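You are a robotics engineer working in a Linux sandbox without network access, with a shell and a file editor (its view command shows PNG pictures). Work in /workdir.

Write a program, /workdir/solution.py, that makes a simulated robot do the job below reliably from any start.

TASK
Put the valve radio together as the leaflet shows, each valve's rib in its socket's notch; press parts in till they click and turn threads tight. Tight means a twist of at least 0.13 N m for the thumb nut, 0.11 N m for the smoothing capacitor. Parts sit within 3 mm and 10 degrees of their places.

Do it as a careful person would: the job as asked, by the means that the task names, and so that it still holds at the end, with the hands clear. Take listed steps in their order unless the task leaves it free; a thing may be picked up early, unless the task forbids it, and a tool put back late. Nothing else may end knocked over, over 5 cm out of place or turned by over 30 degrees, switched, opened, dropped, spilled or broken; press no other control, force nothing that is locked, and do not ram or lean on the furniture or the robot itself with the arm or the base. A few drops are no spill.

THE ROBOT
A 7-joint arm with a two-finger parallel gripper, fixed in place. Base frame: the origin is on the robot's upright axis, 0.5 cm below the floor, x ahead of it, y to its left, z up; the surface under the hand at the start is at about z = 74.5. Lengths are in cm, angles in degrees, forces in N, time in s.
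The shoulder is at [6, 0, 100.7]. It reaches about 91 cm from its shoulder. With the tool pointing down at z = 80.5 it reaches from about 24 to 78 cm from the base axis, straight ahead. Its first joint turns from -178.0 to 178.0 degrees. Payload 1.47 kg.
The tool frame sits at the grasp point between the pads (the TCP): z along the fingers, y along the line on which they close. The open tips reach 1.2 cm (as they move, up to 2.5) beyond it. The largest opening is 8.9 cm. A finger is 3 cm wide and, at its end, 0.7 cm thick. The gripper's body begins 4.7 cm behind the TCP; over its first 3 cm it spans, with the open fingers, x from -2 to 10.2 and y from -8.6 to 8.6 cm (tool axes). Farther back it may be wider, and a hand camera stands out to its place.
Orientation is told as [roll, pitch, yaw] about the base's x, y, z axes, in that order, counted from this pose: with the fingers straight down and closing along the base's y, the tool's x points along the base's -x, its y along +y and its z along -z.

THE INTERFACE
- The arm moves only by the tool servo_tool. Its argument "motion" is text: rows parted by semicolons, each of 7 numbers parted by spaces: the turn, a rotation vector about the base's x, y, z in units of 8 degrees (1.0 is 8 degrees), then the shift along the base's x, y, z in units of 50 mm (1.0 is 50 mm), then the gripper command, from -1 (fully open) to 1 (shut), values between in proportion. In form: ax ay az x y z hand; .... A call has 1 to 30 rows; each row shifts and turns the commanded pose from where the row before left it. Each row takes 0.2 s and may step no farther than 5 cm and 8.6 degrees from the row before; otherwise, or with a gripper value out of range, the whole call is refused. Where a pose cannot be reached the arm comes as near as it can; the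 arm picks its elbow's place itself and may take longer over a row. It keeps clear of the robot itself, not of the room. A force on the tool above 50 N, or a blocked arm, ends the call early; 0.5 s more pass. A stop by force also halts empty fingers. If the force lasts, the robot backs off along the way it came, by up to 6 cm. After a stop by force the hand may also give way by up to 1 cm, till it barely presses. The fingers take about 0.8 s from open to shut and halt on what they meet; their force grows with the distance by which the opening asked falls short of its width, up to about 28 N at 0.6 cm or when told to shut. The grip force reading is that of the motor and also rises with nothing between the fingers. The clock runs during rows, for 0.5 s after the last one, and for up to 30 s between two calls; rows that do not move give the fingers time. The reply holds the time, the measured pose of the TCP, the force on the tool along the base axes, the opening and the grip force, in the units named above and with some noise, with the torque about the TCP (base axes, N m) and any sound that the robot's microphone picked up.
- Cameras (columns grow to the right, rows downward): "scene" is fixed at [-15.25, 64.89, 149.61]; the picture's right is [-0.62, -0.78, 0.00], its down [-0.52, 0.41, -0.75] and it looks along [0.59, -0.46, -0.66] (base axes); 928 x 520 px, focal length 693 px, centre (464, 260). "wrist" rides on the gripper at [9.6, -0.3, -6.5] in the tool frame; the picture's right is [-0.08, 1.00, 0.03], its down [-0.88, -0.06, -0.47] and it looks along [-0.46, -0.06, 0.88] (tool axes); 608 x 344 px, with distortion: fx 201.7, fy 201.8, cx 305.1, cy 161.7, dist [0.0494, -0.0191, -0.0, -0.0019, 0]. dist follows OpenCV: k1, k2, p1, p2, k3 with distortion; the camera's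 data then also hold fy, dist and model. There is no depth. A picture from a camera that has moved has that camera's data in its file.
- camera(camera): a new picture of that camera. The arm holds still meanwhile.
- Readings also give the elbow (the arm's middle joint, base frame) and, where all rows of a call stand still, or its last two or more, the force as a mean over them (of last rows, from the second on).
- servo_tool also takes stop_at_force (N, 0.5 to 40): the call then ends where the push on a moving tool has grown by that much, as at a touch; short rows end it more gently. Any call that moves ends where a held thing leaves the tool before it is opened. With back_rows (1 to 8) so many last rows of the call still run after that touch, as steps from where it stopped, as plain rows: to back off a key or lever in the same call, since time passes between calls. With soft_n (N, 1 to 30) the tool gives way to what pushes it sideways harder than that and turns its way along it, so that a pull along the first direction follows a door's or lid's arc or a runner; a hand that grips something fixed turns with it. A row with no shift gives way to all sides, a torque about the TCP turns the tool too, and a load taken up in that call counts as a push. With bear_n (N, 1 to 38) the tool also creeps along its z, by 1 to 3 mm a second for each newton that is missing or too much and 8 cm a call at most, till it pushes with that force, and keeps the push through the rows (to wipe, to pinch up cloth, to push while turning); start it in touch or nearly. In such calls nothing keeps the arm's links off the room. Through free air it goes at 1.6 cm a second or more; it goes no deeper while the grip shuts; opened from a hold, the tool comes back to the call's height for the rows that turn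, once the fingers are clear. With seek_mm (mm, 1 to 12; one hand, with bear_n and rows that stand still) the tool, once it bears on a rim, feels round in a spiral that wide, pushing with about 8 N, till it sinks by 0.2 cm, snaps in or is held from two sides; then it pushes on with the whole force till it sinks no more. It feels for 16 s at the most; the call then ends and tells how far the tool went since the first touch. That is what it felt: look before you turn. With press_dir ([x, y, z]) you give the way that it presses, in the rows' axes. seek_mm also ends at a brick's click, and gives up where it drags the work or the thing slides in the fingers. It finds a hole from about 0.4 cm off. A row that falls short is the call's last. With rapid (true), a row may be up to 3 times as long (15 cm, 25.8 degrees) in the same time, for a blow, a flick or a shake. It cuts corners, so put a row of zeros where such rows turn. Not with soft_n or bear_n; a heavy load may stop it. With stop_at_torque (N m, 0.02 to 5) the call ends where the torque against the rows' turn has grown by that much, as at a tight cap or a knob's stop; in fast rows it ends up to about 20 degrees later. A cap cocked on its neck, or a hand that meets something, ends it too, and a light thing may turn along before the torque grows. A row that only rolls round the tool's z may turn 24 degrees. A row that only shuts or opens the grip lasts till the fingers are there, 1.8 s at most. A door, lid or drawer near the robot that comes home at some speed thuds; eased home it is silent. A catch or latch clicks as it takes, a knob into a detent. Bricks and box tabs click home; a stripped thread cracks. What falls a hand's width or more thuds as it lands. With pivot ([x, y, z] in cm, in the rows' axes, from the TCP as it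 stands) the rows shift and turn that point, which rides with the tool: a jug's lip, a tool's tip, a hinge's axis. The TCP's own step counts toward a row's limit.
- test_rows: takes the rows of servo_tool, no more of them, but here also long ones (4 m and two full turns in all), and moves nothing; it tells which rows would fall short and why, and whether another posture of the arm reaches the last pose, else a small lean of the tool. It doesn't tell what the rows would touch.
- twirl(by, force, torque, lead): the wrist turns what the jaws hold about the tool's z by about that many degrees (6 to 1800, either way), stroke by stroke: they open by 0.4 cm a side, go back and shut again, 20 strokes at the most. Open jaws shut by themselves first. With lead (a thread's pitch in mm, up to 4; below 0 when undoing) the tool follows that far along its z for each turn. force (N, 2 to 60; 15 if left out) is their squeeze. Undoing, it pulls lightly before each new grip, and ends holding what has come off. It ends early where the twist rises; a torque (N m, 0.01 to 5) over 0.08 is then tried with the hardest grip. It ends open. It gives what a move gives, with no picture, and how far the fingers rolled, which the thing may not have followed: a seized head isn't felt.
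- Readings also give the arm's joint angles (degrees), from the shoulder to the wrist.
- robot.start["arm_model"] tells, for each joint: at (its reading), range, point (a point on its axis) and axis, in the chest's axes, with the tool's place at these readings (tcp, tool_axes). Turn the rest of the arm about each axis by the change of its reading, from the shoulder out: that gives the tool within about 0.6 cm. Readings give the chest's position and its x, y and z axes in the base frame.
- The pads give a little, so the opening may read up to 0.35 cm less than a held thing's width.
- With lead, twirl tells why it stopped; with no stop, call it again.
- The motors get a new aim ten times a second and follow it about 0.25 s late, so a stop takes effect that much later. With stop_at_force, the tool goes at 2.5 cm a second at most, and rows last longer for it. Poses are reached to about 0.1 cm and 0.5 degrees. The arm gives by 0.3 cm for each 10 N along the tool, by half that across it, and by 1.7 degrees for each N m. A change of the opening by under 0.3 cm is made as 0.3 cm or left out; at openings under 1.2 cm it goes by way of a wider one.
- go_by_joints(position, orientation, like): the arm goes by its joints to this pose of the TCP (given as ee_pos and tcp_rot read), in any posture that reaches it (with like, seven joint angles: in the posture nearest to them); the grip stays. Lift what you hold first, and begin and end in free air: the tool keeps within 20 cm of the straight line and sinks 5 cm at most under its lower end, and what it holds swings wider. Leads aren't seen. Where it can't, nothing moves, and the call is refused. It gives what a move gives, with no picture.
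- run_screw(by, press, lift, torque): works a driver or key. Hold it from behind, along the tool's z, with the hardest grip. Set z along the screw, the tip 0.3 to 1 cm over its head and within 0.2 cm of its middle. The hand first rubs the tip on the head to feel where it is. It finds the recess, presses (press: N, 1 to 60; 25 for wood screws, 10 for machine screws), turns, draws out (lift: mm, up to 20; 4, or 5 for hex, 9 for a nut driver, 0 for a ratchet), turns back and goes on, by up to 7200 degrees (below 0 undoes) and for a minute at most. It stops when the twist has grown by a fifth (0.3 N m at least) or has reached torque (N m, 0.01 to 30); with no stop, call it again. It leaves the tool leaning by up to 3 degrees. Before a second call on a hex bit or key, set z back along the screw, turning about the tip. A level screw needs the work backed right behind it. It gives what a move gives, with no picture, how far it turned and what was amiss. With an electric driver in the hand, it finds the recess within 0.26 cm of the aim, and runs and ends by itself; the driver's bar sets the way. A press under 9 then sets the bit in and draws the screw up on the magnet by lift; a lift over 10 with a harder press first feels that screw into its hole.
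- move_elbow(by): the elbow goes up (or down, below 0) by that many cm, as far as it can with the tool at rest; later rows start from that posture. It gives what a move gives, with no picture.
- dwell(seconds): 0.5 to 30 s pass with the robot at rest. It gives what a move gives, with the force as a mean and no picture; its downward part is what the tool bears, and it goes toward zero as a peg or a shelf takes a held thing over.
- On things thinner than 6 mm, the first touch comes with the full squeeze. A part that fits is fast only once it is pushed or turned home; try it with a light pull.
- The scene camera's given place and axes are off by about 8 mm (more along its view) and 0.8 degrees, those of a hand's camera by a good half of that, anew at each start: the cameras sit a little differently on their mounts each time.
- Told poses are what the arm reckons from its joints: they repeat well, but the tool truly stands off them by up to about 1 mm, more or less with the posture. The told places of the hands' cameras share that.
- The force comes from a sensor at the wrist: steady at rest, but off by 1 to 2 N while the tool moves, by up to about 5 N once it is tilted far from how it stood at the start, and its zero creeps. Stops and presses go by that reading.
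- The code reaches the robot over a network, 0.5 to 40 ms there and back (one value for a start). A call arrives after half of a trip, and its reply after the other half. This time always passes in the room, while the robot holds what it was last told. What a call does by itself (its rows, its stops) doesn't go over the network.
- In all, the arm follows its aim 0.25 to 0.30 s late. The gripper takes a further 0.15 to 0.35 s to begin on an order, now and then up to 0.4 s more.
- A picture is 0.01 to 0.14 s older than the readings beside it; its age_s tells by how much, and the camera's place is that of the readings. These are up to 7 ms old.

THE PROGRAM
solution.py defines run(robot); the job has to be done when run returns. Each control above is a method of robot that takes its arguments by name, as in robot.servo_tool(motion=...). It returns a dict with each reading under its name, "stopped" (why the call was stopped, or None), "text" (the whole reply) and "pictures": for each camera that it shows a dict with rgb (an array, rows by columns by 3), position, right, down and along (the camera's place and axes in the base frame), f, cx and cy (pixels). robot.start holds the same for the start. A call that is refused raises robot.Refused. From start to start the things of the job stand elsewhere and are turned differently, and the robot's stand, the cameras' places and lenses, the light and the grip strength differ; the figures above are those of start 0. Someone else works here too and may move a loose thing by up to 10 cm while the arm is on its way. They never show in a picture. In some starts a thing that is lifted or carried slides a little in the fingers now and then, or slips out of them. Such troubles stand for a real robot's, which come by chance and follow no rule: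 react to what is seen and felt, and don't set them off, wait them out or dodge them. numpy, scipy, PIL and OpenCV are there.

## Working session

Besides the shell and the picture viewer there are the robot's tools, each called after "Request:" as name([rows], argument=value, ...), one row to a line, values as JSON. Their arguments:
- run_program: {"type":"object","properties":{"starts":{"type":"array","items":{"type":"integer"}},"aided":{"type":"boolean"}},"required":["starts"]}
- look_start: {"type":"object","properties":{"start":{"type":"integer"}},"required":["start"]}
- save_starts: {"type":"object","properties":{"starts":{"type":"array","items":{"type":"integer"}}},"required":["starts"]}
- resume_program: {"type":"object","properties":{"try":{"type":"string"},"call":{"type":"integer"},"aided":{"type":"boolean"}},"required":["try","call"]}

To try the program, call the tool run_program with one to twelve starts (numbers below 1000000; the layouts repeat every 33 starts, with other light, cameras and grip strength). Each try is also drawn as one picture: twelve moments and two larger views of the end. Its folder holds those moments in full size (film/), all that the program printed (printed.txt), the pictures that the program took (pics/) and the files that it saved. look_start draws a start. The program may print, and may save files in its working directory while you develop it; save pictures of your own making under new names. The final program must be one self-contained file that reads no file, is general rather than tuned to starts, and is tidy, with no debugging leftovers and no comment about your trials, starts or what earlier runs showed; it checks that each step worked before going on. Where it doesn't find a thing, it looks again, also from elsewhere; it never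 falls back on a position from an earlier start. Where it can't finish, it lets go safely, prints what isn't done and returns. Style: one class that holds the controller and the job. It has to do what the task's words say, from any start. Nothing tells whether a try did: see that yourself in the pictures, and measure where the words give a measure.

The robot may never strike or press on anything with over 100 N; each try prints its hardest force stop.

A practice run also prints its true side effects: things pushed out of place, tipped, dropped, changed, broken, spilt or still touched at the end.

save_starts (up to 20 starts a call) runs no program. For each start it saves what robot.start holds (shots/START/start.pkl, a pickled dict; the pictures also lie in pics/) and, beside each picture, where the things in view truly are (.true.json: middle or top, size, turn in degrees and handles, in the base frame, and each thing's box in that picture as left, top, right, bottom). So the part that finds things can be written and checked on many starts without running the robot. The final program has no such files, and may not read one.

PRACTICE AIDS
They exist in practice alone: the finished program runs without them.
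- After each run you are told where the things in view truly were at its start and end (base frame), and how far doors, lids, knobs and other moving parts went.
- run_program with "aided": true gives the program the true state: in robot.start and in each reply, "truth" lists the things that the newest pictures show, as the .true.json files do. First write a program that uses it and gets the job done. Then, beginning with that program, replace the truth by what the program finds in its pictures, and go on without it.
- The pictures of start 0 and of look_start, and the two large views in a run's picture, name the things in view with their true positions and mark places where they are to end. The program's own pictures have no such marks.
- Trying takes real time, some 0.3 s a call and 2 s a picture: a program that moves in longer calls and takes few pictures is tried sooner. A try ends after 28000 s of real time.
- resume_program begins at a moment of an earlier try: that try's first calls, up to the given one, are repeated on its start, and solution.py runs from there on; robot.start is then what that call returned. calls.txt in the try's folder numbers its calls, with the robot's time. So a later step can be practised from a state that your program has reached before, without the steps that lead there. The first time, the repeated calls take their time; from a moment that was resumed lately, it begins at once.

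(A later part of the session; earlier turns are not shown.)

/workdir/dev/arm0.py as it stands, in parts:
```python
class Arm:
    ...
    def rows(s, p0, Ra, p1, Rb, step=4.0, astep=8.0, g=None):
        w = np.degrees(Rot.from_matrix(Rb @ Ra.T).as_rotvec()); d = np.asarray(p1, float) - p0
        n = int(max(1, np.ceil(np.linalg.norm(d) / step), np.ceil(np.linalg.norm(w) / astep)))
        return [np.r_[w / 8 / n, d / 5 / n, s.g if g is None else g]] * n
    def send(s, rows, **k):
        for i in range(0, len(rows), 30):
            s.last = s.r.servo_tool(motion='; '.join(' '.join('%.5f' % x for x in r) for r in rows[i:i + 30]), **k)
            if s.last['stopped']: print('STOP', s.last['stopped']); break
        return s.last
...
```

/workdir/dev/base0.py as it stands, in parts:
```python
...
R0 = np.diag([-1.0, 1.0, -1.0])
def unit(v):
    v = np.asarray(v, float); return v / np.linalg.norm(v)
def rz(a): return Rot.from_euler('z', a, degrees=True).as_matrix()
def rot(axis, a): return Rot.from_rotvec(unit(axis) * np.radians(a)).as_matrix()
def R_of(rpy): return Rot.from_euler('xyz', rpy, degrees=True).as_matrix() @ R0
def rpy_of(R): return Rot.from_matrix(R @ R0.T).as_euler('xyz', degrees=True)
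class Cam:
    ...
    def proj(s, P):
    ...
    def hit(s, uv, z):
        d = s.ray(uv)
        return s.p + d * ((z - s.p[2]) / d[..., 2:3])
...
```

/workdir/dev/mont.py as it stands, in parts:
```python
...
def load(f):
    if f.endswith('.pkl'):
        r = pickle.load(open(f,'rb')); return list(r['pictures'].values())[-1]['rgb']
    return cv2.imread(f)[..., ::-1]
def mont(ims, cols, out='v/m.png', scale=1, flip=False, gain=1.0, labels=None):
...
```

View /workdir/v/m.png

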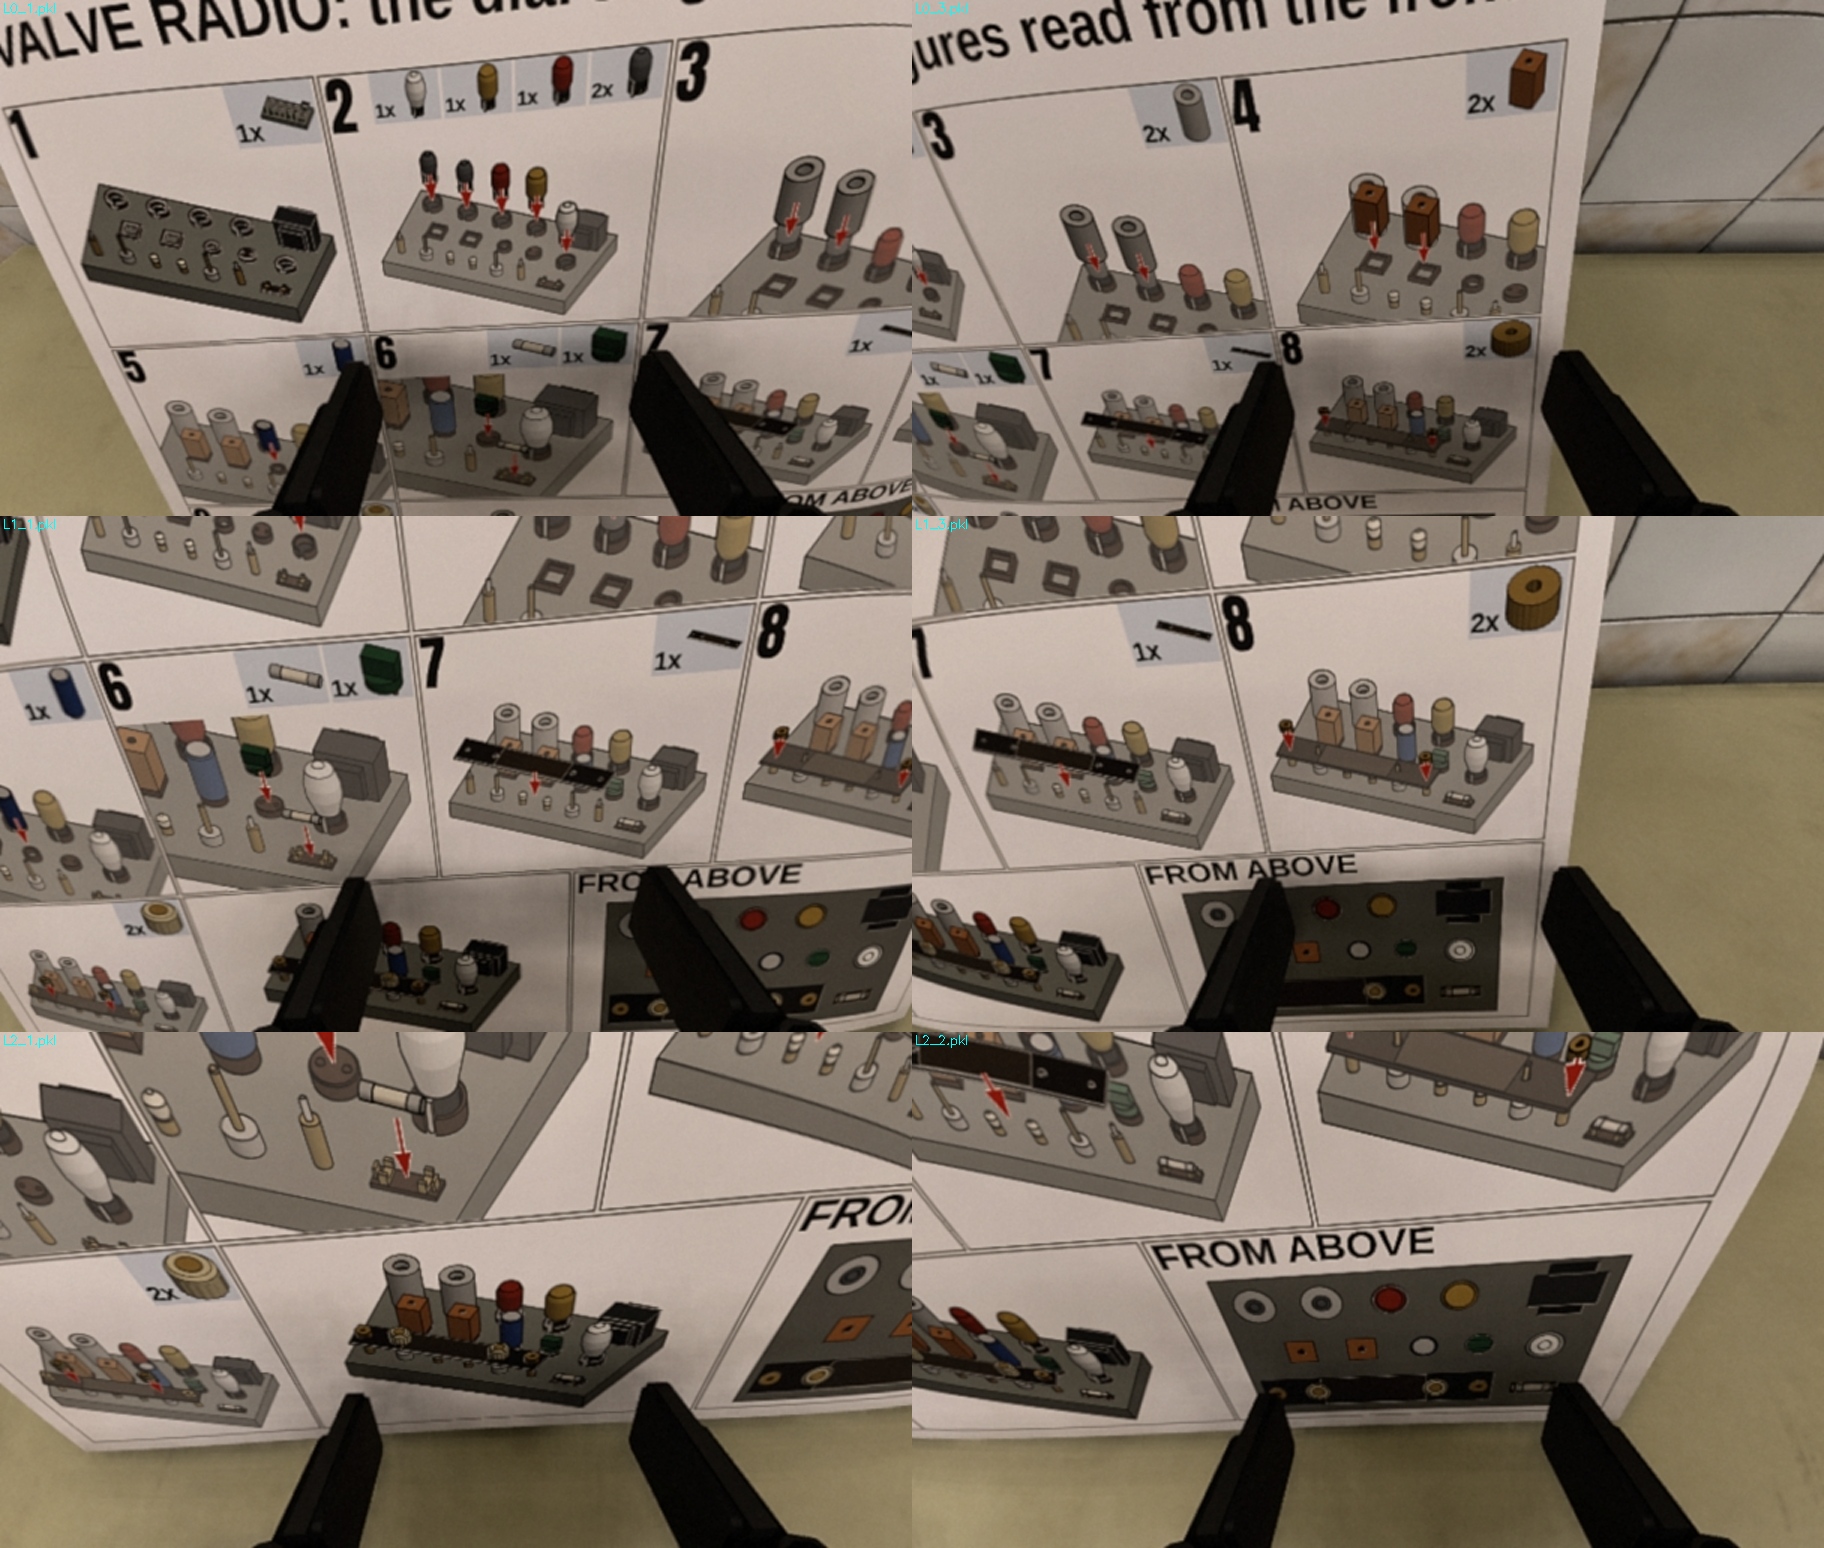

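```bash
cd /workdir; python3 -c "
import json,collections,numpy as np,sys,pickle
sys.path.insert(0,'dev')
from mont import *
T=collections.defaultdict(list);RR=collections.defaultdict(list);LL=collections.defaultdict(list);SS=collections.defaultdict(list)
for s in range(33):
    th={}
    for c in ['scene','wrist']:
        for t in json.load(open(f'shots/{s}/pics/000_{c}.true.json'))['things']:
            th[(t['name'],tuple(t['centre']))]=t
    ch=[t for t in th.values() if t['name']=='radio chassis'][0]
    a=np.radians(ch['yaw']);Rm=np.array([[np.cos(a),-np.sin(a)],[np.sin(a),np.cos(a)]])
    for t in th.values():
        T[t['name']].append(t['tilt']); RR[t['name']].append([np.hypot(t['centre'][0]-6,t['centre'][1]),np.degrees(np.arctan2(t['centre'][1],t['centre'][0]-6))])
        LL[t['name']].append((np.array(t['centre'][:2])-ch['centre'][:2])@Rm); SS[t['name']].append(np.array(t['size'])*36/ch['size'][0])
for k in T: print(k,dict(collections.Counter(T[k])),'r,az',np.min(RR[k],0).round(),np.max(RR[k],0).round(),'loc',np.min(LL[k],0).round(),np.max(LL[k],0).round(),'size',np.mean(SS[k],0).round(2))
ss=[1,7,16,18,23,27,29,34,19]
mont([pickle.load(open(f'shots/{s}/start.pkl','rb'))['pictures']['wrist']['rgb'] for s in ss],3,labels=ss)
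"
```

```text
radio chassis {0: 33} r,az [ 30. -34.] [52. 58.] loc [0. 0.] [0. 0.] size [36.  20.   9.4]
round shield {0: 66} r,az [ 35. -14.] [ 78. 101.] loc [-51. -18.] [-1. 30.] size [3.77 3.77 6.6 ]
dial plate {0: 33} r,az [ 38. -78.] [68.  9.] loc [35. -9.] [43. 14.] size [25.99  4.8   0.51]
grey radio valve {89: 63, 0: 1, 88: 2} r,az [ 19. -15.] [84. 95.] loc [-49. -18.] [ 5. 32.] size [2.66 2.85 5.81]
red radio valve {87: 33} r,az [38. -7.] [83. 97.] loc [-49. -21.] [-13.  29.] size [3.   3.03 6.8 ]
gold radio valve {90: 28, 92: 4, 88: 1} r,az [ 24. -30.] [82. 84.] loc [-50. -19.] [ 5. 24.] size [3.3 3.3 7.6]
clear radio valve {83: 28, 85: 5} r,az [30. -9.] [83. 85.] loc [-50. -18.] [ 7. 29.] size [3.6 3.6 8.6]
square coil can {90: 65, 0: 1} r,az [ 23. -11.] [82. 90.] loc [-49. -19.] [ 3. 25.] size [3.   3.   6.05]
cream knob {0: 66} r,az [ 22. -56.] [80. 89.] loc [-49. -19.] [35. 26.] size [2.79 2.79 1.9 ]
thumb nut {0: 66} r,az [ 21. -79.] [79. 97.] loc [-47. -20.] [52. 25.] size [1.84 1.84 1.19]
smoothing capacitor {100: 1, 90: 31, 0: 1} r,az [ 21. -56.] [71. 40.] loc [ -7. -19.] [29. 23.] size [2.79 2.79 6.7 ]
```

View /workdir/v/m.png

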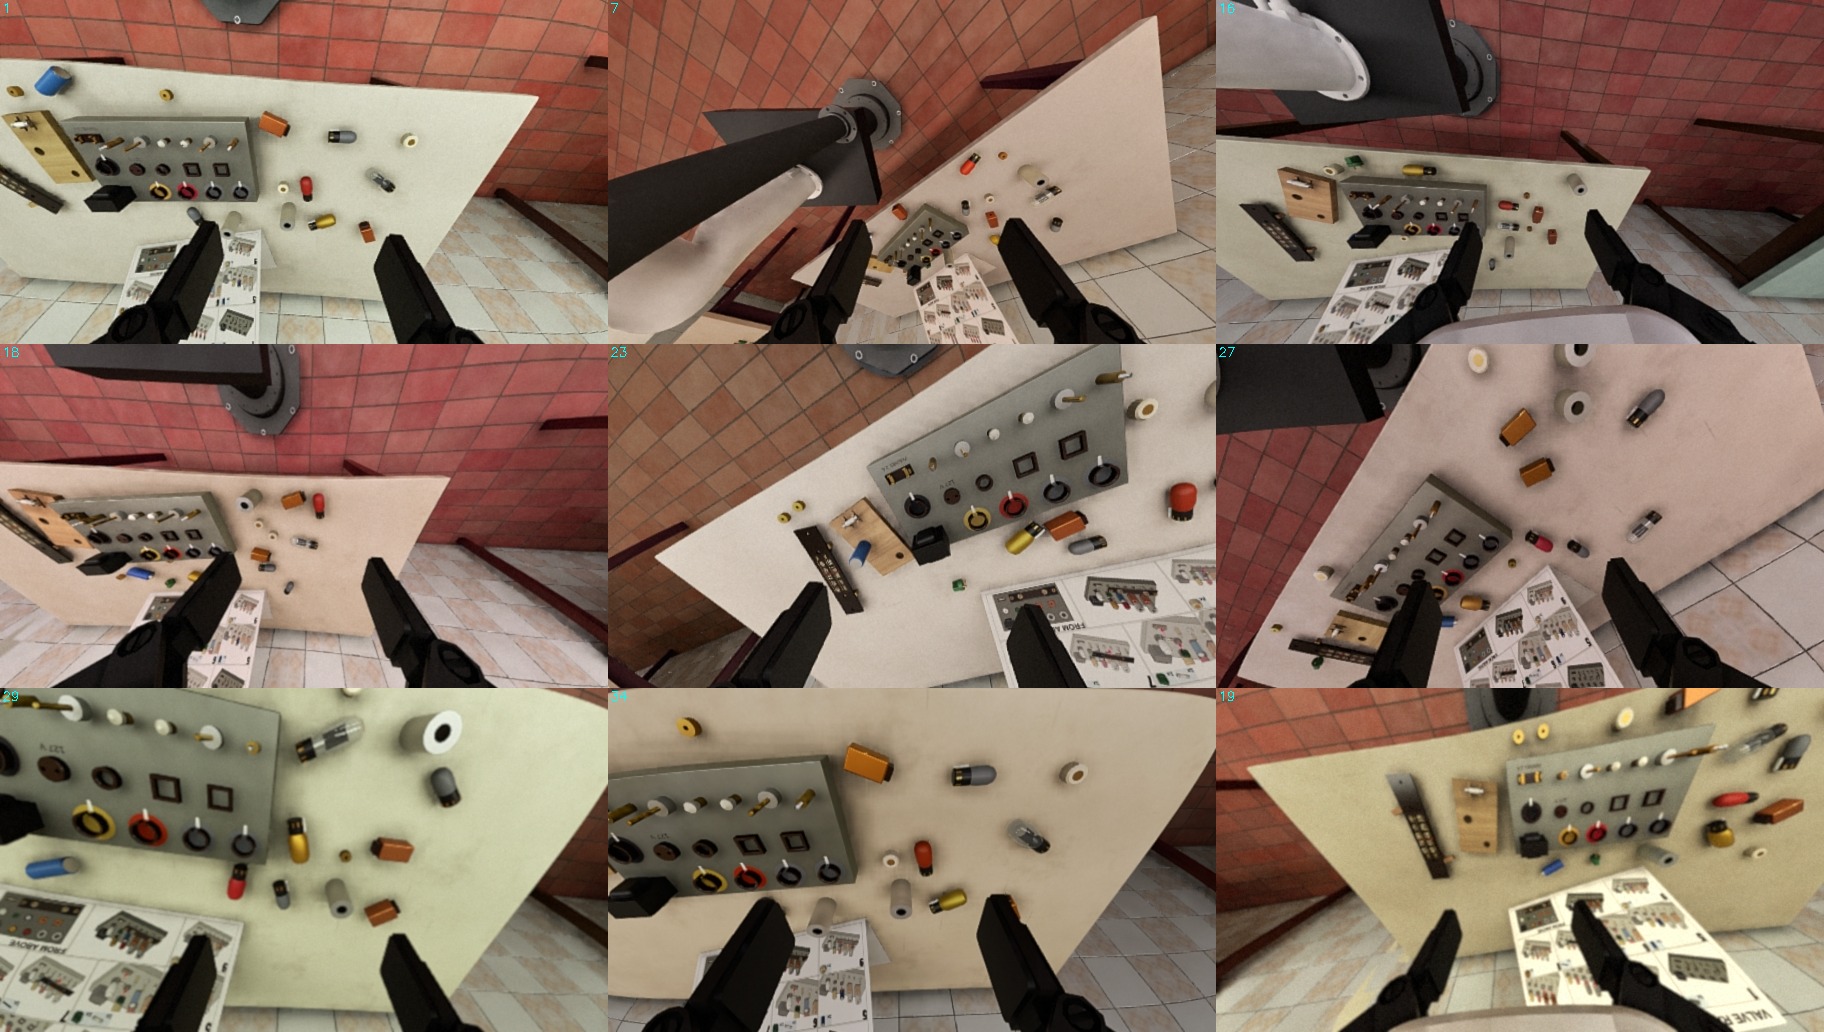

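```bash
cd /workdir; cat > dev/kin0.py <<'EOF'
def spin(axis, ang):
    """Rotation matrices about one unit axis by an array of angles in radians."""
    x, y, z = axis
    K = np.array([[0, -z, y], [z, 0, -x], [-y, x, 0.0]])
    ang = np.asarray(ang, float)[..., None, None]
    return np.eye(3) + np.sin(ang) * K + (1 - np.cos(ang)) * (K @ K)
class Kin:
    def __init__(s, start):
        m = start['arm_model']; c = np.array(start['chest position']); A = np.array(start['chest axes'])
        s.at = np.array(m['at']); s.rng = np.array(m['range'])
        s.pt = np.array(m['point']) @ A + c; s.ax = np.array([unit(a) for a in np.array(m['axis']) @ A])
        s.tcp = np.array(m['tcp']) @ A + c; s.Rt = Rot.from_matrix((np.array(m['tool_axes']) @ A).T).as_matrix()
    def fk(s, q):
        q = np.atleast_2d(q); n = len(q)
        R = np.tile(np.eye(3), (n, 1, 1)); t = np.zeros((n, 3)); P = []; Z = []
        for j in range(7):
            p = R @ s.pt[j] + t; P.append(p); Z.append(R @ s.ax[j])
            R = R @ spin(s.ax[j], np.radians(q[:, j] - s.at[j])); t = p - R @ s.pt[j]
        return R @ s.tcp + t, R @ s.Rt, np.stack(P, 1), np.stack(Z, 1)
    def seed(s, p, R):
        w = p - R[:, :, 2] * 24.7 - s.pt[0]
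        q = np.tile([0, 0, 0, 110.0, 0, 70, 0], (len(p), 1))
        q[:, 0] = np.degrees(np.arctan2(w[:, 1], w[:, 0]))
        q[:, 1] = np.clip((np.hypot(w[:, 0], w[:, 1]) - 42) * 1.3, -40, 45)
        Rq = s.fk(q)[1]; M = Rq.transpose(0, 2, 1) @ R
        q[:, 6] = np.degrees(np.arctan2(M[:, 1, 0] - M[:, 0, 1], M[:, 0, 0] + M[:, 1, 1]))
        return q
    def ik(s, p, R, q=None, it=40):
        p = np.atleast_2d(p); R = R.reshape(-1, 3, 3)
        q = s.seed(p, R) if q is None else np.array(np.broadcast_to(q, (len(p), 7)), float)
        W = np.array([1, 1, 0.15, 1, 1, 1, 1.0])
        for _ in range(it):
            pc, Rc, P, Z = s.fk(q)
            e = np.c_[(p - pc) / 30, Rot.from_matrix(R @ Rc.transpose(0, 2, 1)).as_rotvec()]
            J = np.concatenate([np.cross(Z, pc[:, None] - P) / 30, Z], 2) * W[:, None]
            d = (J @ np.linalg.solve(J.transpose(0, 2, 1) @ J + 1e-3 * np.eye(6), e[..., None]))[..., 0] * W
            d *= np.minimum(1, 0.3 / (np.abs(d).max(1, keepdims=True) + 1e-9))
            q = np.clip(q + np.degrees(d), s.rng[:, 0] + 3, s.rng[:, 1] - 3)
        return q, np.linalg.norm(e, axis=1) < 2e-3
    def arm_balls(s, q):
        p, R, P, Z = s.fk(q)
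        sh, el, wr, fl = P[:, 1], P[:, 3], P[:, 5], P[:, 6]
        top = wr - Z[:, 4] * 34.25; knee = fl - Z[:, 6] * 9.7
        c = [el, el + Z[:, 3] * 6, el - Z[:, 3] * 6, (sh + el) / 2] + [top + (wr - top) * t for t in (0, .2, .4, .55, .7, .85)] + [wr + Z[:, 5] * 4, wr - Z[:, 5] * 4, knee, knee + Z[:, 6] * 4, fl - Z[:, 6] * 1.5, fl + Z[:, 6] * 2]
        r = [7, 7, 7, 9] + [7, 7, 6, 6, 6.5, 7] + [5.5, 5.5, 5.5, 5, 4.6, 4.4]
        return np.stack(c, 1), np.array(r, float)
def tip_z(w): return np.sqrt(5.5 ** 2 - (w / 2 - 0.9) ** 2) - 3.0
def hand_balls(w, cam):
    t = tip_z(w); B = []
    for sg in (-1, 1):
        for x in (-1.15, -0.4, 0.4, 1.15):
            for z in (0.35, 1.1, 1.9, 2.7): B.append((x, sg * (w / 2 + 0.35), t - z, 0.38))
        for x in (-0.8, 0.8):
            B += [(x, sg * (w / 2 + 0.7), t - 3.7, 0.75), (x, sg * (w / 2 + 1.3), t - 4.8, 1.0), (x * .6, sg * (w / 2 + 2.6), t - 6.1, 1.3)]
        B += [(0, sg * (w / 2 + 2.6) * 0.6 + sg * 2.4, t - 8.3, 1.8), (0, sg * 2.2, -6.8, 2.2), (0, sg * 2.8, -9.5, 3.0)]
    B += [(0, 0, -6.8, 2.2), (0, 0, -10.5, 3.6)]
    back = unit([0.5, 0, -0.86]); c = np.array(cam) + back * 1.2
    B += [(*c, 2.9)] + [(*(c + (np.array([3.5, 0, -14]) - c) * k), 1.6) for k in (0.35, 0.6, 0.85)]
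    B = np.array(B); return B[:, :3], B[:, 3]
def box_dist(P, c, R, h, r=0.0):
    d = np.abs((P - c) @ R) - h
    return np.linalg.norm(np.maximum(d, 0), axis=-1) + np.minimum(d.max(-1), 0) - r
EOF
python3 - <<'EOF'
import sys; sys.path.insert(0,'dev')
exec(open('dev/base0.py').read()+open('dev/kin0.py').read())
from mont import *
ims=[]
for k in (3,7,10,25):
    st=pickle.load(open(f'shots/{k}/start.pkl','rb')); K=Kin(st)
    c=Cam(st['pictures']['scene']); im=c.rgb.copy()
    C,r=K.arm_balls(np.array(st['joint angles'])); R=R_of(st['tcp_rot']); p=np.array(st['ee_pos'])
    H,hr=hand_balls(8.9,(st['pictures']['wrist']['position']-p)@R)
    for P,rr in zip(np.r_[C[0],H@R.T+p],np.r_[r,hr]):
        u=c.proj(P); cv2.circle(im,tuple(int(x) for x in u),int(rr*c.K[0,0]/((P-c.p)@c.R[2])),(0,255,0),1)
    ims.append(im)
    print(K.fk(np.zeros(7))[0].round(2),K.fk(np.zeros(7))[2].round(1).tolist())
    print(K.ik(p,R),st['joint angles'])
mont(ims,2)
EOF
```

```text
[[ -4.12   0.   188.91]] [[[6.0, 0.0, 100.7], [6.0, 0.0, 100.7], [6.0, 0.0, 130.0], [11.2, 0.0, 130.0], [3.5, 0.0, 164.2], [3.5, 0.0, 164.2], [-4.1, 0.0, 173.9]]]
(array([[ 2.67526017e+01, -2.91134849e+01, -3.97183137e-05,
         1.39781329e+02,  2.28693103e-04,  6.93319136e+01,
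        -1.53123519e+02]]), array([ True])) [58.9, -33.0, -26.7, 139.4, -15.0, 71.4, -139.0]
[[-4.0900e+00 -2.0000e-02  1.8895e+02]] [[[6.0, -0.0, 100.7], [6.0, -0.0, 100.7], [6.0, -0.0, 130.0], [11.3, -0.0, 130.0], [3.5, -0.0, 164.3], [3.5, -0.0, 164.3], [-4.1, -0.0, 174.0]]]
(array([[ 1.11617374e+02, -1.30757922e+01, -8.75532403e-05,
         1.15867589e+02,  1.54928909e-03,  7.72086344e+01,
        -6.83765472e+01]]), array([ True])) [111.2, -13.1, 0.4, 115.9, 0.1, 77.2, -68.5]
[[-4.1100e+00  1.0000e-02  1.8893e+02]] [[[6.0, 0.0, 100.7], [6.0, 0.0, 100.7], [6.0, 0.0, 130.0], [11.2, 0.0, 130.0], [3.5, 0.0, 164.2], [3.5, 0.0, 164.2], [-4.1, 0.0, 174.0]]]
(array([[-6.93122430e+00, -1.41567487e+01,  2.40790942e-01,
         1.09293363e+02,  6.62660375e-02,  8.48574928e+01,
         1.72000000e+02]]), array([False])) [-96.3, -45.3, 57.7, 106.4, 37.6, 99.5, 139.0]
[[-4.080e+00  1.000e-02  1.889e+02]] [[[6.0, 0.0, 100.7], [6.0, 0.0, 100.7], [6.0, -0.0, 130.0], [11.3, 0.0, 130.0], [3.5, 0.0, 164.2], [3.5, 0.0, 164.2], [-4.1, 0.0, 173.9]]]
(array([[-1.41253053e+01, -2.38169413e+01, -7.52380006e-04,
         1.30080992e+02,  1.27616750e-01,  7.36680123e+01,
         1.66051585e+02]]), array([ True])) [-33.3, -24.8, 16.0, 129.9, 7.0, 74.1, 159.5]
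```

View /workdir/v/m.png

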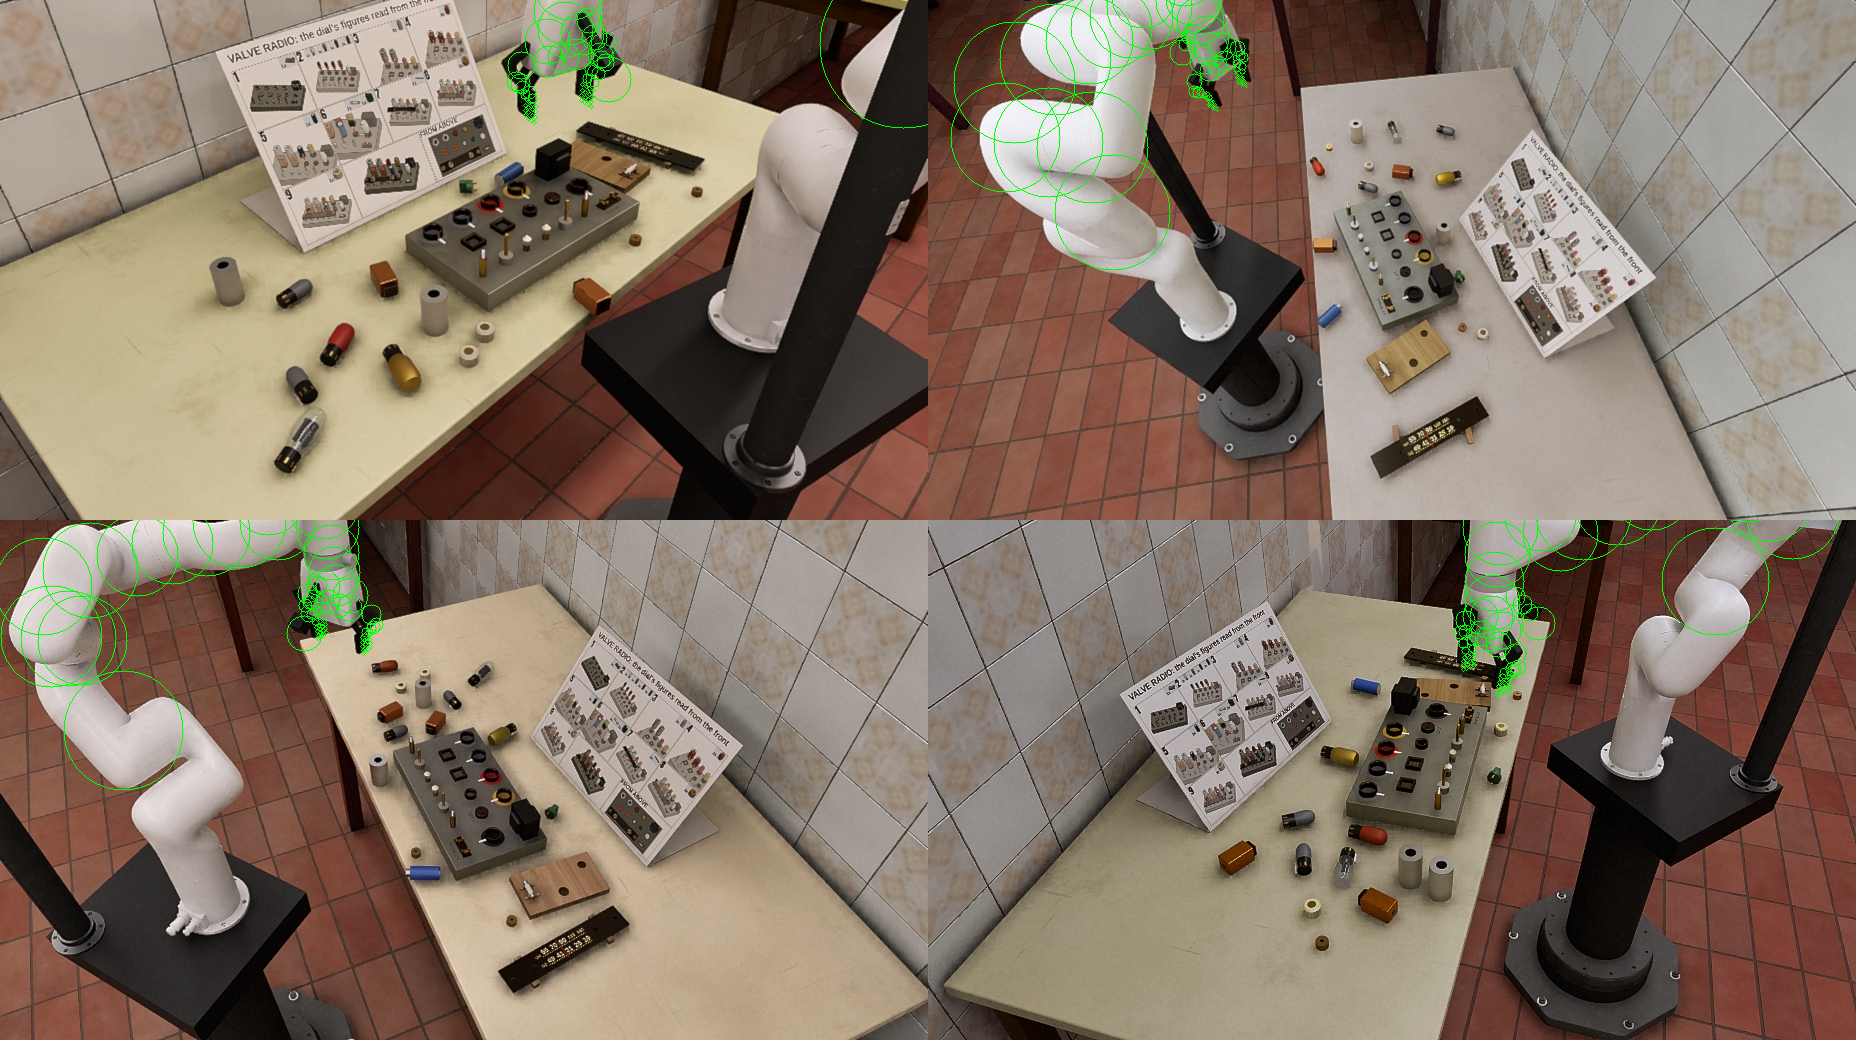

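```bash
cd /workdir; python3 - <<'EOF'
import sys,json; sys.path.insert(0,'dev')
exec(open('dev/base0.py').read()+open('dev/kin0.py').read())
st=pickle.load(open(f'shots/23/start.pkl','rb')); w=Cam(st['pictures']['wrist'])
print('plug',w.hit([959-608,585-344],74.6),'fuse',w.hit([852-608,520-344],76.5),'leaf',w.hit([[981-608,592-344],[1215-608,545-344]],73.6),'block',w.hit([869-608,535-344],75))
th={}
for c in ['scene','wrist']:
    for t in json.load(open(f'shots/23/pics/000_{c}.true.json'))['things']: th[(t['name'],tuple(t['centre']))]=t
for t in th.values(): print(t['name'],t['centre'],t['yaw'],t['tilt'])
EOF
```

```text
plug [67.29162015 30.4469851  74.6       ] fuse [51.94977878  7.94294842 76.5       ] leaf [[69.67371505 36.02537928 73.6       ]
 [51.51661439 74.42319038 73.6       ]] block [55.92711443 10.52063583 75.        ]
radio chassis [41.0, 30.6, 78.0] -59.0 0
round shield [28.1, 58.6, 76.7] 56.0 0
round shield [17.5, 71.3, 76.7] 71.0 0
dial plate [66.8, 2.5, 75.1] 20.0 0
grey radio valve [17.3, 52.8, 74.8] 161.0 89
grey radio valve [53.3, 51.2, 74.8] 37.0 89
red radio valve [43.3, 61.4, 74.9] -55.0 87
gold radio valve [52.9, 39.9, 75.0] -122.0 88
clear radio valve [37.6, 68.6, 75.2] -108.0 83
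square coil can [10.6, 56.9, 75.0] -52.0 90
cream knob [21.6, 76.0, 74.5] -159.0 0
thumb nut [54.0, -5.8, 74.1] -124.0 0
square coil can [49.2, 46.0, 75.0] 114.0 90
cream knob [31.2, 48.9, 74.5] 107.0 0
thumb nut [51.1, -2.5, 74.1] -71.0 0
smoothing capacitor [58.2, 9.7, 77.4] 47.0 0
```

```bash
cd /workdir; cat > dev/collect0.py <<'EOF'
class Col(Arm):
    def __init__(s, robot, obst, zt):
        super().__init__(robot); s.K = Kin(robot.start); s.obst = obst; s.zt = zt
        w = Cam(robot.start['pictures']['wrist']); s.cp = (w.p - s.p) @ s.R; s.cR = w.R @ s.R
    def clear(s, p, R, q, w=8.9):
        H, hr = hand_balls(w, s.cp); C, r = s.K.arm_balls(q)
        P = np.concatenate([H @ R.transpose(0, 2, 1) + p[:, None], C], 1); r = np.r_[hr, r]
        d = P[..., 2] - s.zt
        for o in s.obst: d = np.minimum(d, box_dist(P, *o))
        return (d - r).min(1)
    def view(s, name, T, dist, az, el):
        ps = []; Rs = []; cost = []
        for dd in (0, 1.5, 3, 5, 8):
          for de in (0, 10, 20):
            e = min(el + de, 90)
            d = np.array([np.cos(np.radians(az)) * np.cos(np.radians(e)), np.sin(np.radians(az)) * np.cos(np.radians(e)), np.sin(np.radians(e))])
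            for off in (0, 10, 20, -10):
              for roll in (0, 30, -30, 60, -60, 90, -90, 180):
                R = rot(d, roll) @ rz(az + 180) @ rot([0, 1, 0], -(90 - e - 30 + off)) @ R0
                ps.append(np.array(T) + d * (dist + dd) - R @ s.cp); Rs.append(R); cost.append(dd + de * 0.15 + abs(off) * 0.02 + abs(roll) * 0.003)
        ps = np.array(ps); Rs = np.array(Rs)
        q, ok = s.K.ik(ps, Rs); up = ps.copy(); up[:, 2] = np.maximum(up[:, 2] + 2, s.zt + 16)
        q2, ok2 = s.K.ik(up, Rs, q)
        ok &= ok2 & (s.clear(ps, Rs, q) > 1.0) & (s.clear(up, Rs, q2) > 2.0) & (q[:, 3] > 35)
        if not ok.any(): print('no view', name); return
        i = np.argmin(np.where(ok, cost, 1e9))
        t0 = time.time(); tt = s.last['t']
        try: s.last = s.r.go_by_joints(position=[float(x) for x in up[i]], orientation=[float(x) for x in rpy_of(Rs[i])], like=[float(x) for x in q2[i]])
        except s.r.Refused as e: print(name, 'refused', e); return
        print(name, 'cost %.1f' % cost[i], 'dq', (np.array(s.last['joint angles']) - q2[i]).round(0), (s.p - up[i]).round(2), 'sim %.1f real %.1f' % (s.last['t'] - tt, time.time() - t0))
        s.send(s.rows(s.p, s.R, ps[i], Rs[i], 3) + [np.r_[np.zeros(6), -1]] * 2)
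        t0 = time.time(); r = s.r.camera(camera='wrist'); r['pose'] = (s.p, s.R); r['q'] = s.last['joint angles']
        pickle.dump(r, open(name + '.pkl', 'wb'))
        s.send(s.rows(s.p, s.R, up[i], Rs[i], 4))
def run(robot):
    zt = 73.6; obst = []; I = np.eye(3)
    tr = robot.start['truth']
    for t in tr:
        if t['name'] in ('radio chassis', 'dial plate'): obst.append((np.array(t['centre']), rz(t['yaw']), np.array(t['size']) / 2))
        else: obst.append((np.array(t['centre']), I, np.array([max(t['size']) / 2] * 2 + [t['centre'][2] - zt])))
    a, b = np.array([69.7, 36, zt]), np.array([51.0, 75.5, zt]); u = unit(b - a); back = np.cross(u, [0, 0, 1]); v = unit(back * 0.48 + [0, 0, 0.87])
    obst.append(((a + b) / 2 + v * 16, np.c_[u, v, np.cross(u, v)], np.array([23, 17, 1.5])))
    obst.append((np.array([56, 10.5, zt + 1]), I, np.array([8, 8, 2])))
    c = Col(robot, obst, zt)
    T = [('plug', [67.3, 30.4, 74.6]), ('fuse', [52, 7.9, 76.3]), ('cap', [58.2, 9.7, 77.4]), ('nut', [51.1, -2.5, 74.1]), ('knob', [31.2, 48.9, 74.5]), ('grey', [17.3, 52.8, 74.8]), ('can', [10.6, 56.9, 75]), ('shield', [28.1, 58.6, 77.7]), ('red', [43.3, 61.4, 74.9]), ('clear', [37.6, 68.6, 75.2]), ('gold', [52.9, 39.9, 75])]
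    for i, (x, y) in enumerate([(-11, -4), (0, -4), (11, -4), (11, 3), (0, 3), (-11, 3)]):
        P = np.array([41, 30.6, 77.5]) + rz(-59) @ [x, y, 0]
        for j, (az, el) in enumerate([(31, 85), (121, 55), (-59, 55), (200, 45)]): c.view('ch%d_%d' % (i, j), P, 12, az, el)
    for j, az in enumerate((110, -70)): c.view('dial_%d' % j, [66.8, 2.5, 75.1], 14, az, 80)
    for n, P in T:
        for j, (az, el) in enumerate([(40, 88), (160, 45), (-80, 45), (40, 45)]): c.view('%s_%d' % (n, j), P, 8 if n in ('cap', 'shield', 'clear') else 6.5, az, el)
EOF
cat dev/base0.py dev/arm0.py dev/kin0.py dev/collect0.py > solution.py
```

```text
(no output)
```

Request:
run_program(starts=[23], aided=true)

```text
start 23: the program ran to its end; ended at 436 s after 280 calls; force stops 0; side effects: none; picture: runs/007_start23/film.png
truly, at the start (base frame, cm): radio chassis middle [41.0, 30.6, 78.0], turned -59.0 degrees; round shield middle [28.1, 58.6, 76.7], turned 56.0 degrees; round shield middle [17.5, 71.3, 76.7], turned 71.0 degrees; dial plate middle [66.8, 2.5, 75.1], turned 20.0 degrees; grey radio valve middle [17.3, 52.8, 74.8], turned 161.0 degrees; grey radio valve middle [53.3, 51.2, 74.8], turned 37.0 degrees; red radio valve middle [43.3, 61.4, 74.9], turned -55.0 degrees; gold radio valve middle [52.9, 39.9, 75.0], turned -122.0 degrees; clear radio valve middle [37.6, 68.6, 75.2], turned -108.0 degrees; square coil can middle [10.6, 56.9, 75.0], turned -52.0 degrees; cream knob middle [21.6, 76.0, 74.5], turned -159.0 degrees; thumb nut middle [54.0, -5.8, 74.1], turned -124.0 degrees; square coil can middle [49.2, 46.0, 75.0], turned 114.0 degrees; cream knob middle [31.2, 48.9, 74.5], turned 107.0 degrees; thumb nut middle [51.1,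 -2.5, 74.1], turned -71.0 degrees; smoothing capacitor middle [58.2, 9.7, 77.4], turned 47.0 degrees
truly, at the end (base frame, cm): radio chassis middle [41.0, 30.6, 78.0], turned -59.0 degrees; round shield middle [28.1, 58.6, 76.7], turned 56.0 degrees; round shield middle [17.5, 71.3, 76.7], turned 71.0 degrees; dial plate middle [66.8, 2.5, 75.1], turned 20.0 degrees; grey radio valve middle [17.3, 52.8, 74.8], turned 161.0 degrees; grey radio valve middle [53.3, 51.2, 74.8], turned 37.0 degrees; red radio valve middle [43.3, 61.4, 74.9], turned -55.0 degrees; gold radio valve middle [52.9, 39.9, 75.0], turned -122.0 degrees; clear radio valve middle [37.6, 68.6, 75.2], turned -108.0 degrees; square coil can middle [10.6, 56.9, 75.0], turned -52.0 degrees; cream knob middle [21.6, 76.0, 74.5], turned -159.0 degrees; thumb nut middle [54.0, -5.8, 74.1], turned -124.0 degrees; square coil can middle [49.2, 46.0, 75.0], turned 114.0 degrees; cream knob middle [31.2, 48.9, 74.5], turned 107.0 degrees; thumb nut middle [51.1, -2.5, 74.1], turned -71.0 degrees; smoothing capacitor middle [58.2, 9.7, 77.4], turned 47.0 degrees
 sim 4.2 real 1.6
nut_3 cost 1.7 dq [-0. -0.  0.  0. -0. -0. -0.] [ 0.04  0.03 -0.01] sim 2.6 real 0.9
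knob_0 cost 8.5 dq [-3.  0.  3. -0. -1.  0.  0.] [-0.05  0.05 -0.03] sim 2.9 real 1.1
knob_1 cost 8.5 dq [-2.  0.  3. -0. -2.  1.  1.] [ 0.03  0.01 -0.04] sim 4.2 real 1.5
knob_2 cost 9.5 dq [ 1.  0. -1. -0.  0.  0. -0.] [0.07 0.01 0.  ] sim 5.6 real 2.0
knob_3 cost 8.5 dq [-1. -0.  1.  0. -1. -0.  1.] [-0.   -0.    0.02] sim 2.6 real 1.0
grey_0 cost 3.4 dq [-1.  0.  1. -0. -0.  0. -0.] [-0.01 -0.02 -0.03] sim 1.7 real 0.7
grey_1 cost 1.8 dq [-7. -0.  7. -0. -1.  1.  0.] [ 0.04 -0.    0.07] sim 2.5 real 0.9
grey_2 cost 0.4 dq [-2.  0.  2.  0. -2. -1.  1.] [ 0.03  0.01 -0.01] sim 3.8 real 1.4
grey_3 cost 1.9 dq [-2. -0.  2.  0. -1. -0.  0.] [0.01 0.   0.  ] sim 2.6 real 1.1
can_0 cost 3.4 dq [-6.  0.  6. -0. -1.  0.  1.] [0.01 0.04 0.01] sim 1.6 real 0.7
can_1 cost 0.4 dq [-2.  0.  3. -0. -1.  1.  1.] [-0.01  0.07  0.03] sim 3.2 real 1.4
can_2 cost 0.2 dq [ 2.  0. -2.  0.  1. -0. -1.] [-0.   -0.   -0.01] sim 5.0 real 2.2
can_3 cost 0.2 dq [-3.  0.  4. -0. -2. -0.  1.] [ 0.02 -0.   -0.02] sim 3.3 real 1.4
shield_0 cost 0.2 dq [-1. -0.  1.  0. -0.  0.  0.] [ 0.01 -0.03  0.01] sim 2.0 real 0.9
shield_1 cost 0.0 dq [-2.  0.  3. -0. -2.  0.  1.] [ 0.04 -0.02 -0.08] sim 3.6 real 1.6
shield_2 cost 0.0 dq [ 2.  0. -2. -0.  1.  0. -1.] [ 0.01 -0.04  0.  ] sim 5.5 real 2.3
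shield_3 cost 0.0 dq [-1.  0.  1.  0. -1. -0.  0.] [-0.01  0.07 -0.07] sim 4.0 real 1.6
red_0 cost 3.7 dq [-1.  0.  3. -0. -3.  0.  1.] [0.02 0.   0.03] sim 3.0 real 1.3
red_1 cost 1.7 dq [-0.  0.  0. -0. -0.  0.  0.] [-0.02 -0.03  0.01] sim 1.6 real 0.7
red_2 cost 0.5 dq [ 0.  0. -1. -0.  1.  0. -0.] [ 0.    0.01 -0.06] sim 5.6 real 2.3
red_3 cost 3.4 dq [-1. -1.  2.  1. -2. -1.  0.] [0.03 0.03 0.03] sim 3.4 real 1.3
clear_0 cost 1.9 dq [ 0.  0.  0.  0. -0.  0.  0.] [ 0.03 -0.04 -0.05] sim 1.7 real 0.7
clear_1 cost 0.5 dq [-1. -0.  1.  0. -1.  0.  1.] [-0.01 -0.03  0.06] sim 2.5 real 1.0
clear_2 cost 0.2 dq [ 0.  1. -1. -2.  1.  1. -0.] [ 0.03  0.03 -0.05] sim 4.6 real 1.8
clear_3 cost 4.5 dq [-1. -0.  3.  1. -2. -1.  1.] [-0.03 -0.01 -0.11] sim 3.1 real 1.2
gold_0 cost 8.5 dq [ 0. -0. -0.  0.  0. -0. -0.] [-0.02 -0.06  0.06] sim 3.6 real 1.5
gold_1 cost 8.2 dq [ 2. -0. -3.  0.  2. -0. -1.] [ 0.07 -0.    0.  ] sim 1.4 real 0.6
gold_2 cost 5.0 dq [ 1. -0. -1.  0.  1. -0. -1.] [ 0.05  0.   -0.02] sim 6.8 real 2.6
gold_3 cost 8.0 dq [-1.  0.  2. -0. -1. -0.  1.] [-0.03  0.06 -0.02] sim 3.7 real 1.4
```

```bash
cd /workdir; cat > dev/crop.py <<'EOF'
from base0 import *
from mont import mont
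def lookat(c, P, half, n=300, up=(0,0,1)):
    """virtual pinhole view aimed at P, spanning +-half cm"""
    P=np.array(P,float); d=unit(P-c.p); r=np.cross(d,up); r=unit(r) if np.linalg.norm(r)>0.05 else c.R[0]; dn=np.cross(d,r)
    g=np.linspace(-half,half,n); G=P+g[None,:,None]*r+g[:,None,None]*dn
    uv=c.proj(G).astype(np.float32)
    return cv2.remap(c.rgb,uv[...,0],uv[...,1],cv2.INTER_CUBIC)
def gam(im,g=0.7): return (255*(im/255.)**g).astype(np.uint8)
def L(f): return Cam(pickle.load(open(f,'rb'))['pictures']['wrist'])
EOF
cd dev; python3 - <<'EOF'
from crop import *
import os
os.chdir('..')
T = [('plug', [67.3, 30.4, 74.6],2.8), ('fuse', [52, 7.9, 76.3],3), ('grey', [17.3, 52.8, 74.8],3.4), ('can', [10.6, 56.9, 75],3.8), ('red', [43.3, 61.4, 74.9],3.8), ('clear', [37.6, 68.6, 75.2],4.8)]
ims=[];lb=[]
for j in range(4):
  for n,P,h in T:
    f=f'runs/007_start23/{n}_{j}.pkl'
    ims.append(gam(lookat(L(f),P,h)) if os.path.exists(f) else np.zeros((300,300,3),np.uint8)); lb.append(f'{n}{j}')
mont(ims,6,labels=lb)
EOF
```

```text
(no output)
```

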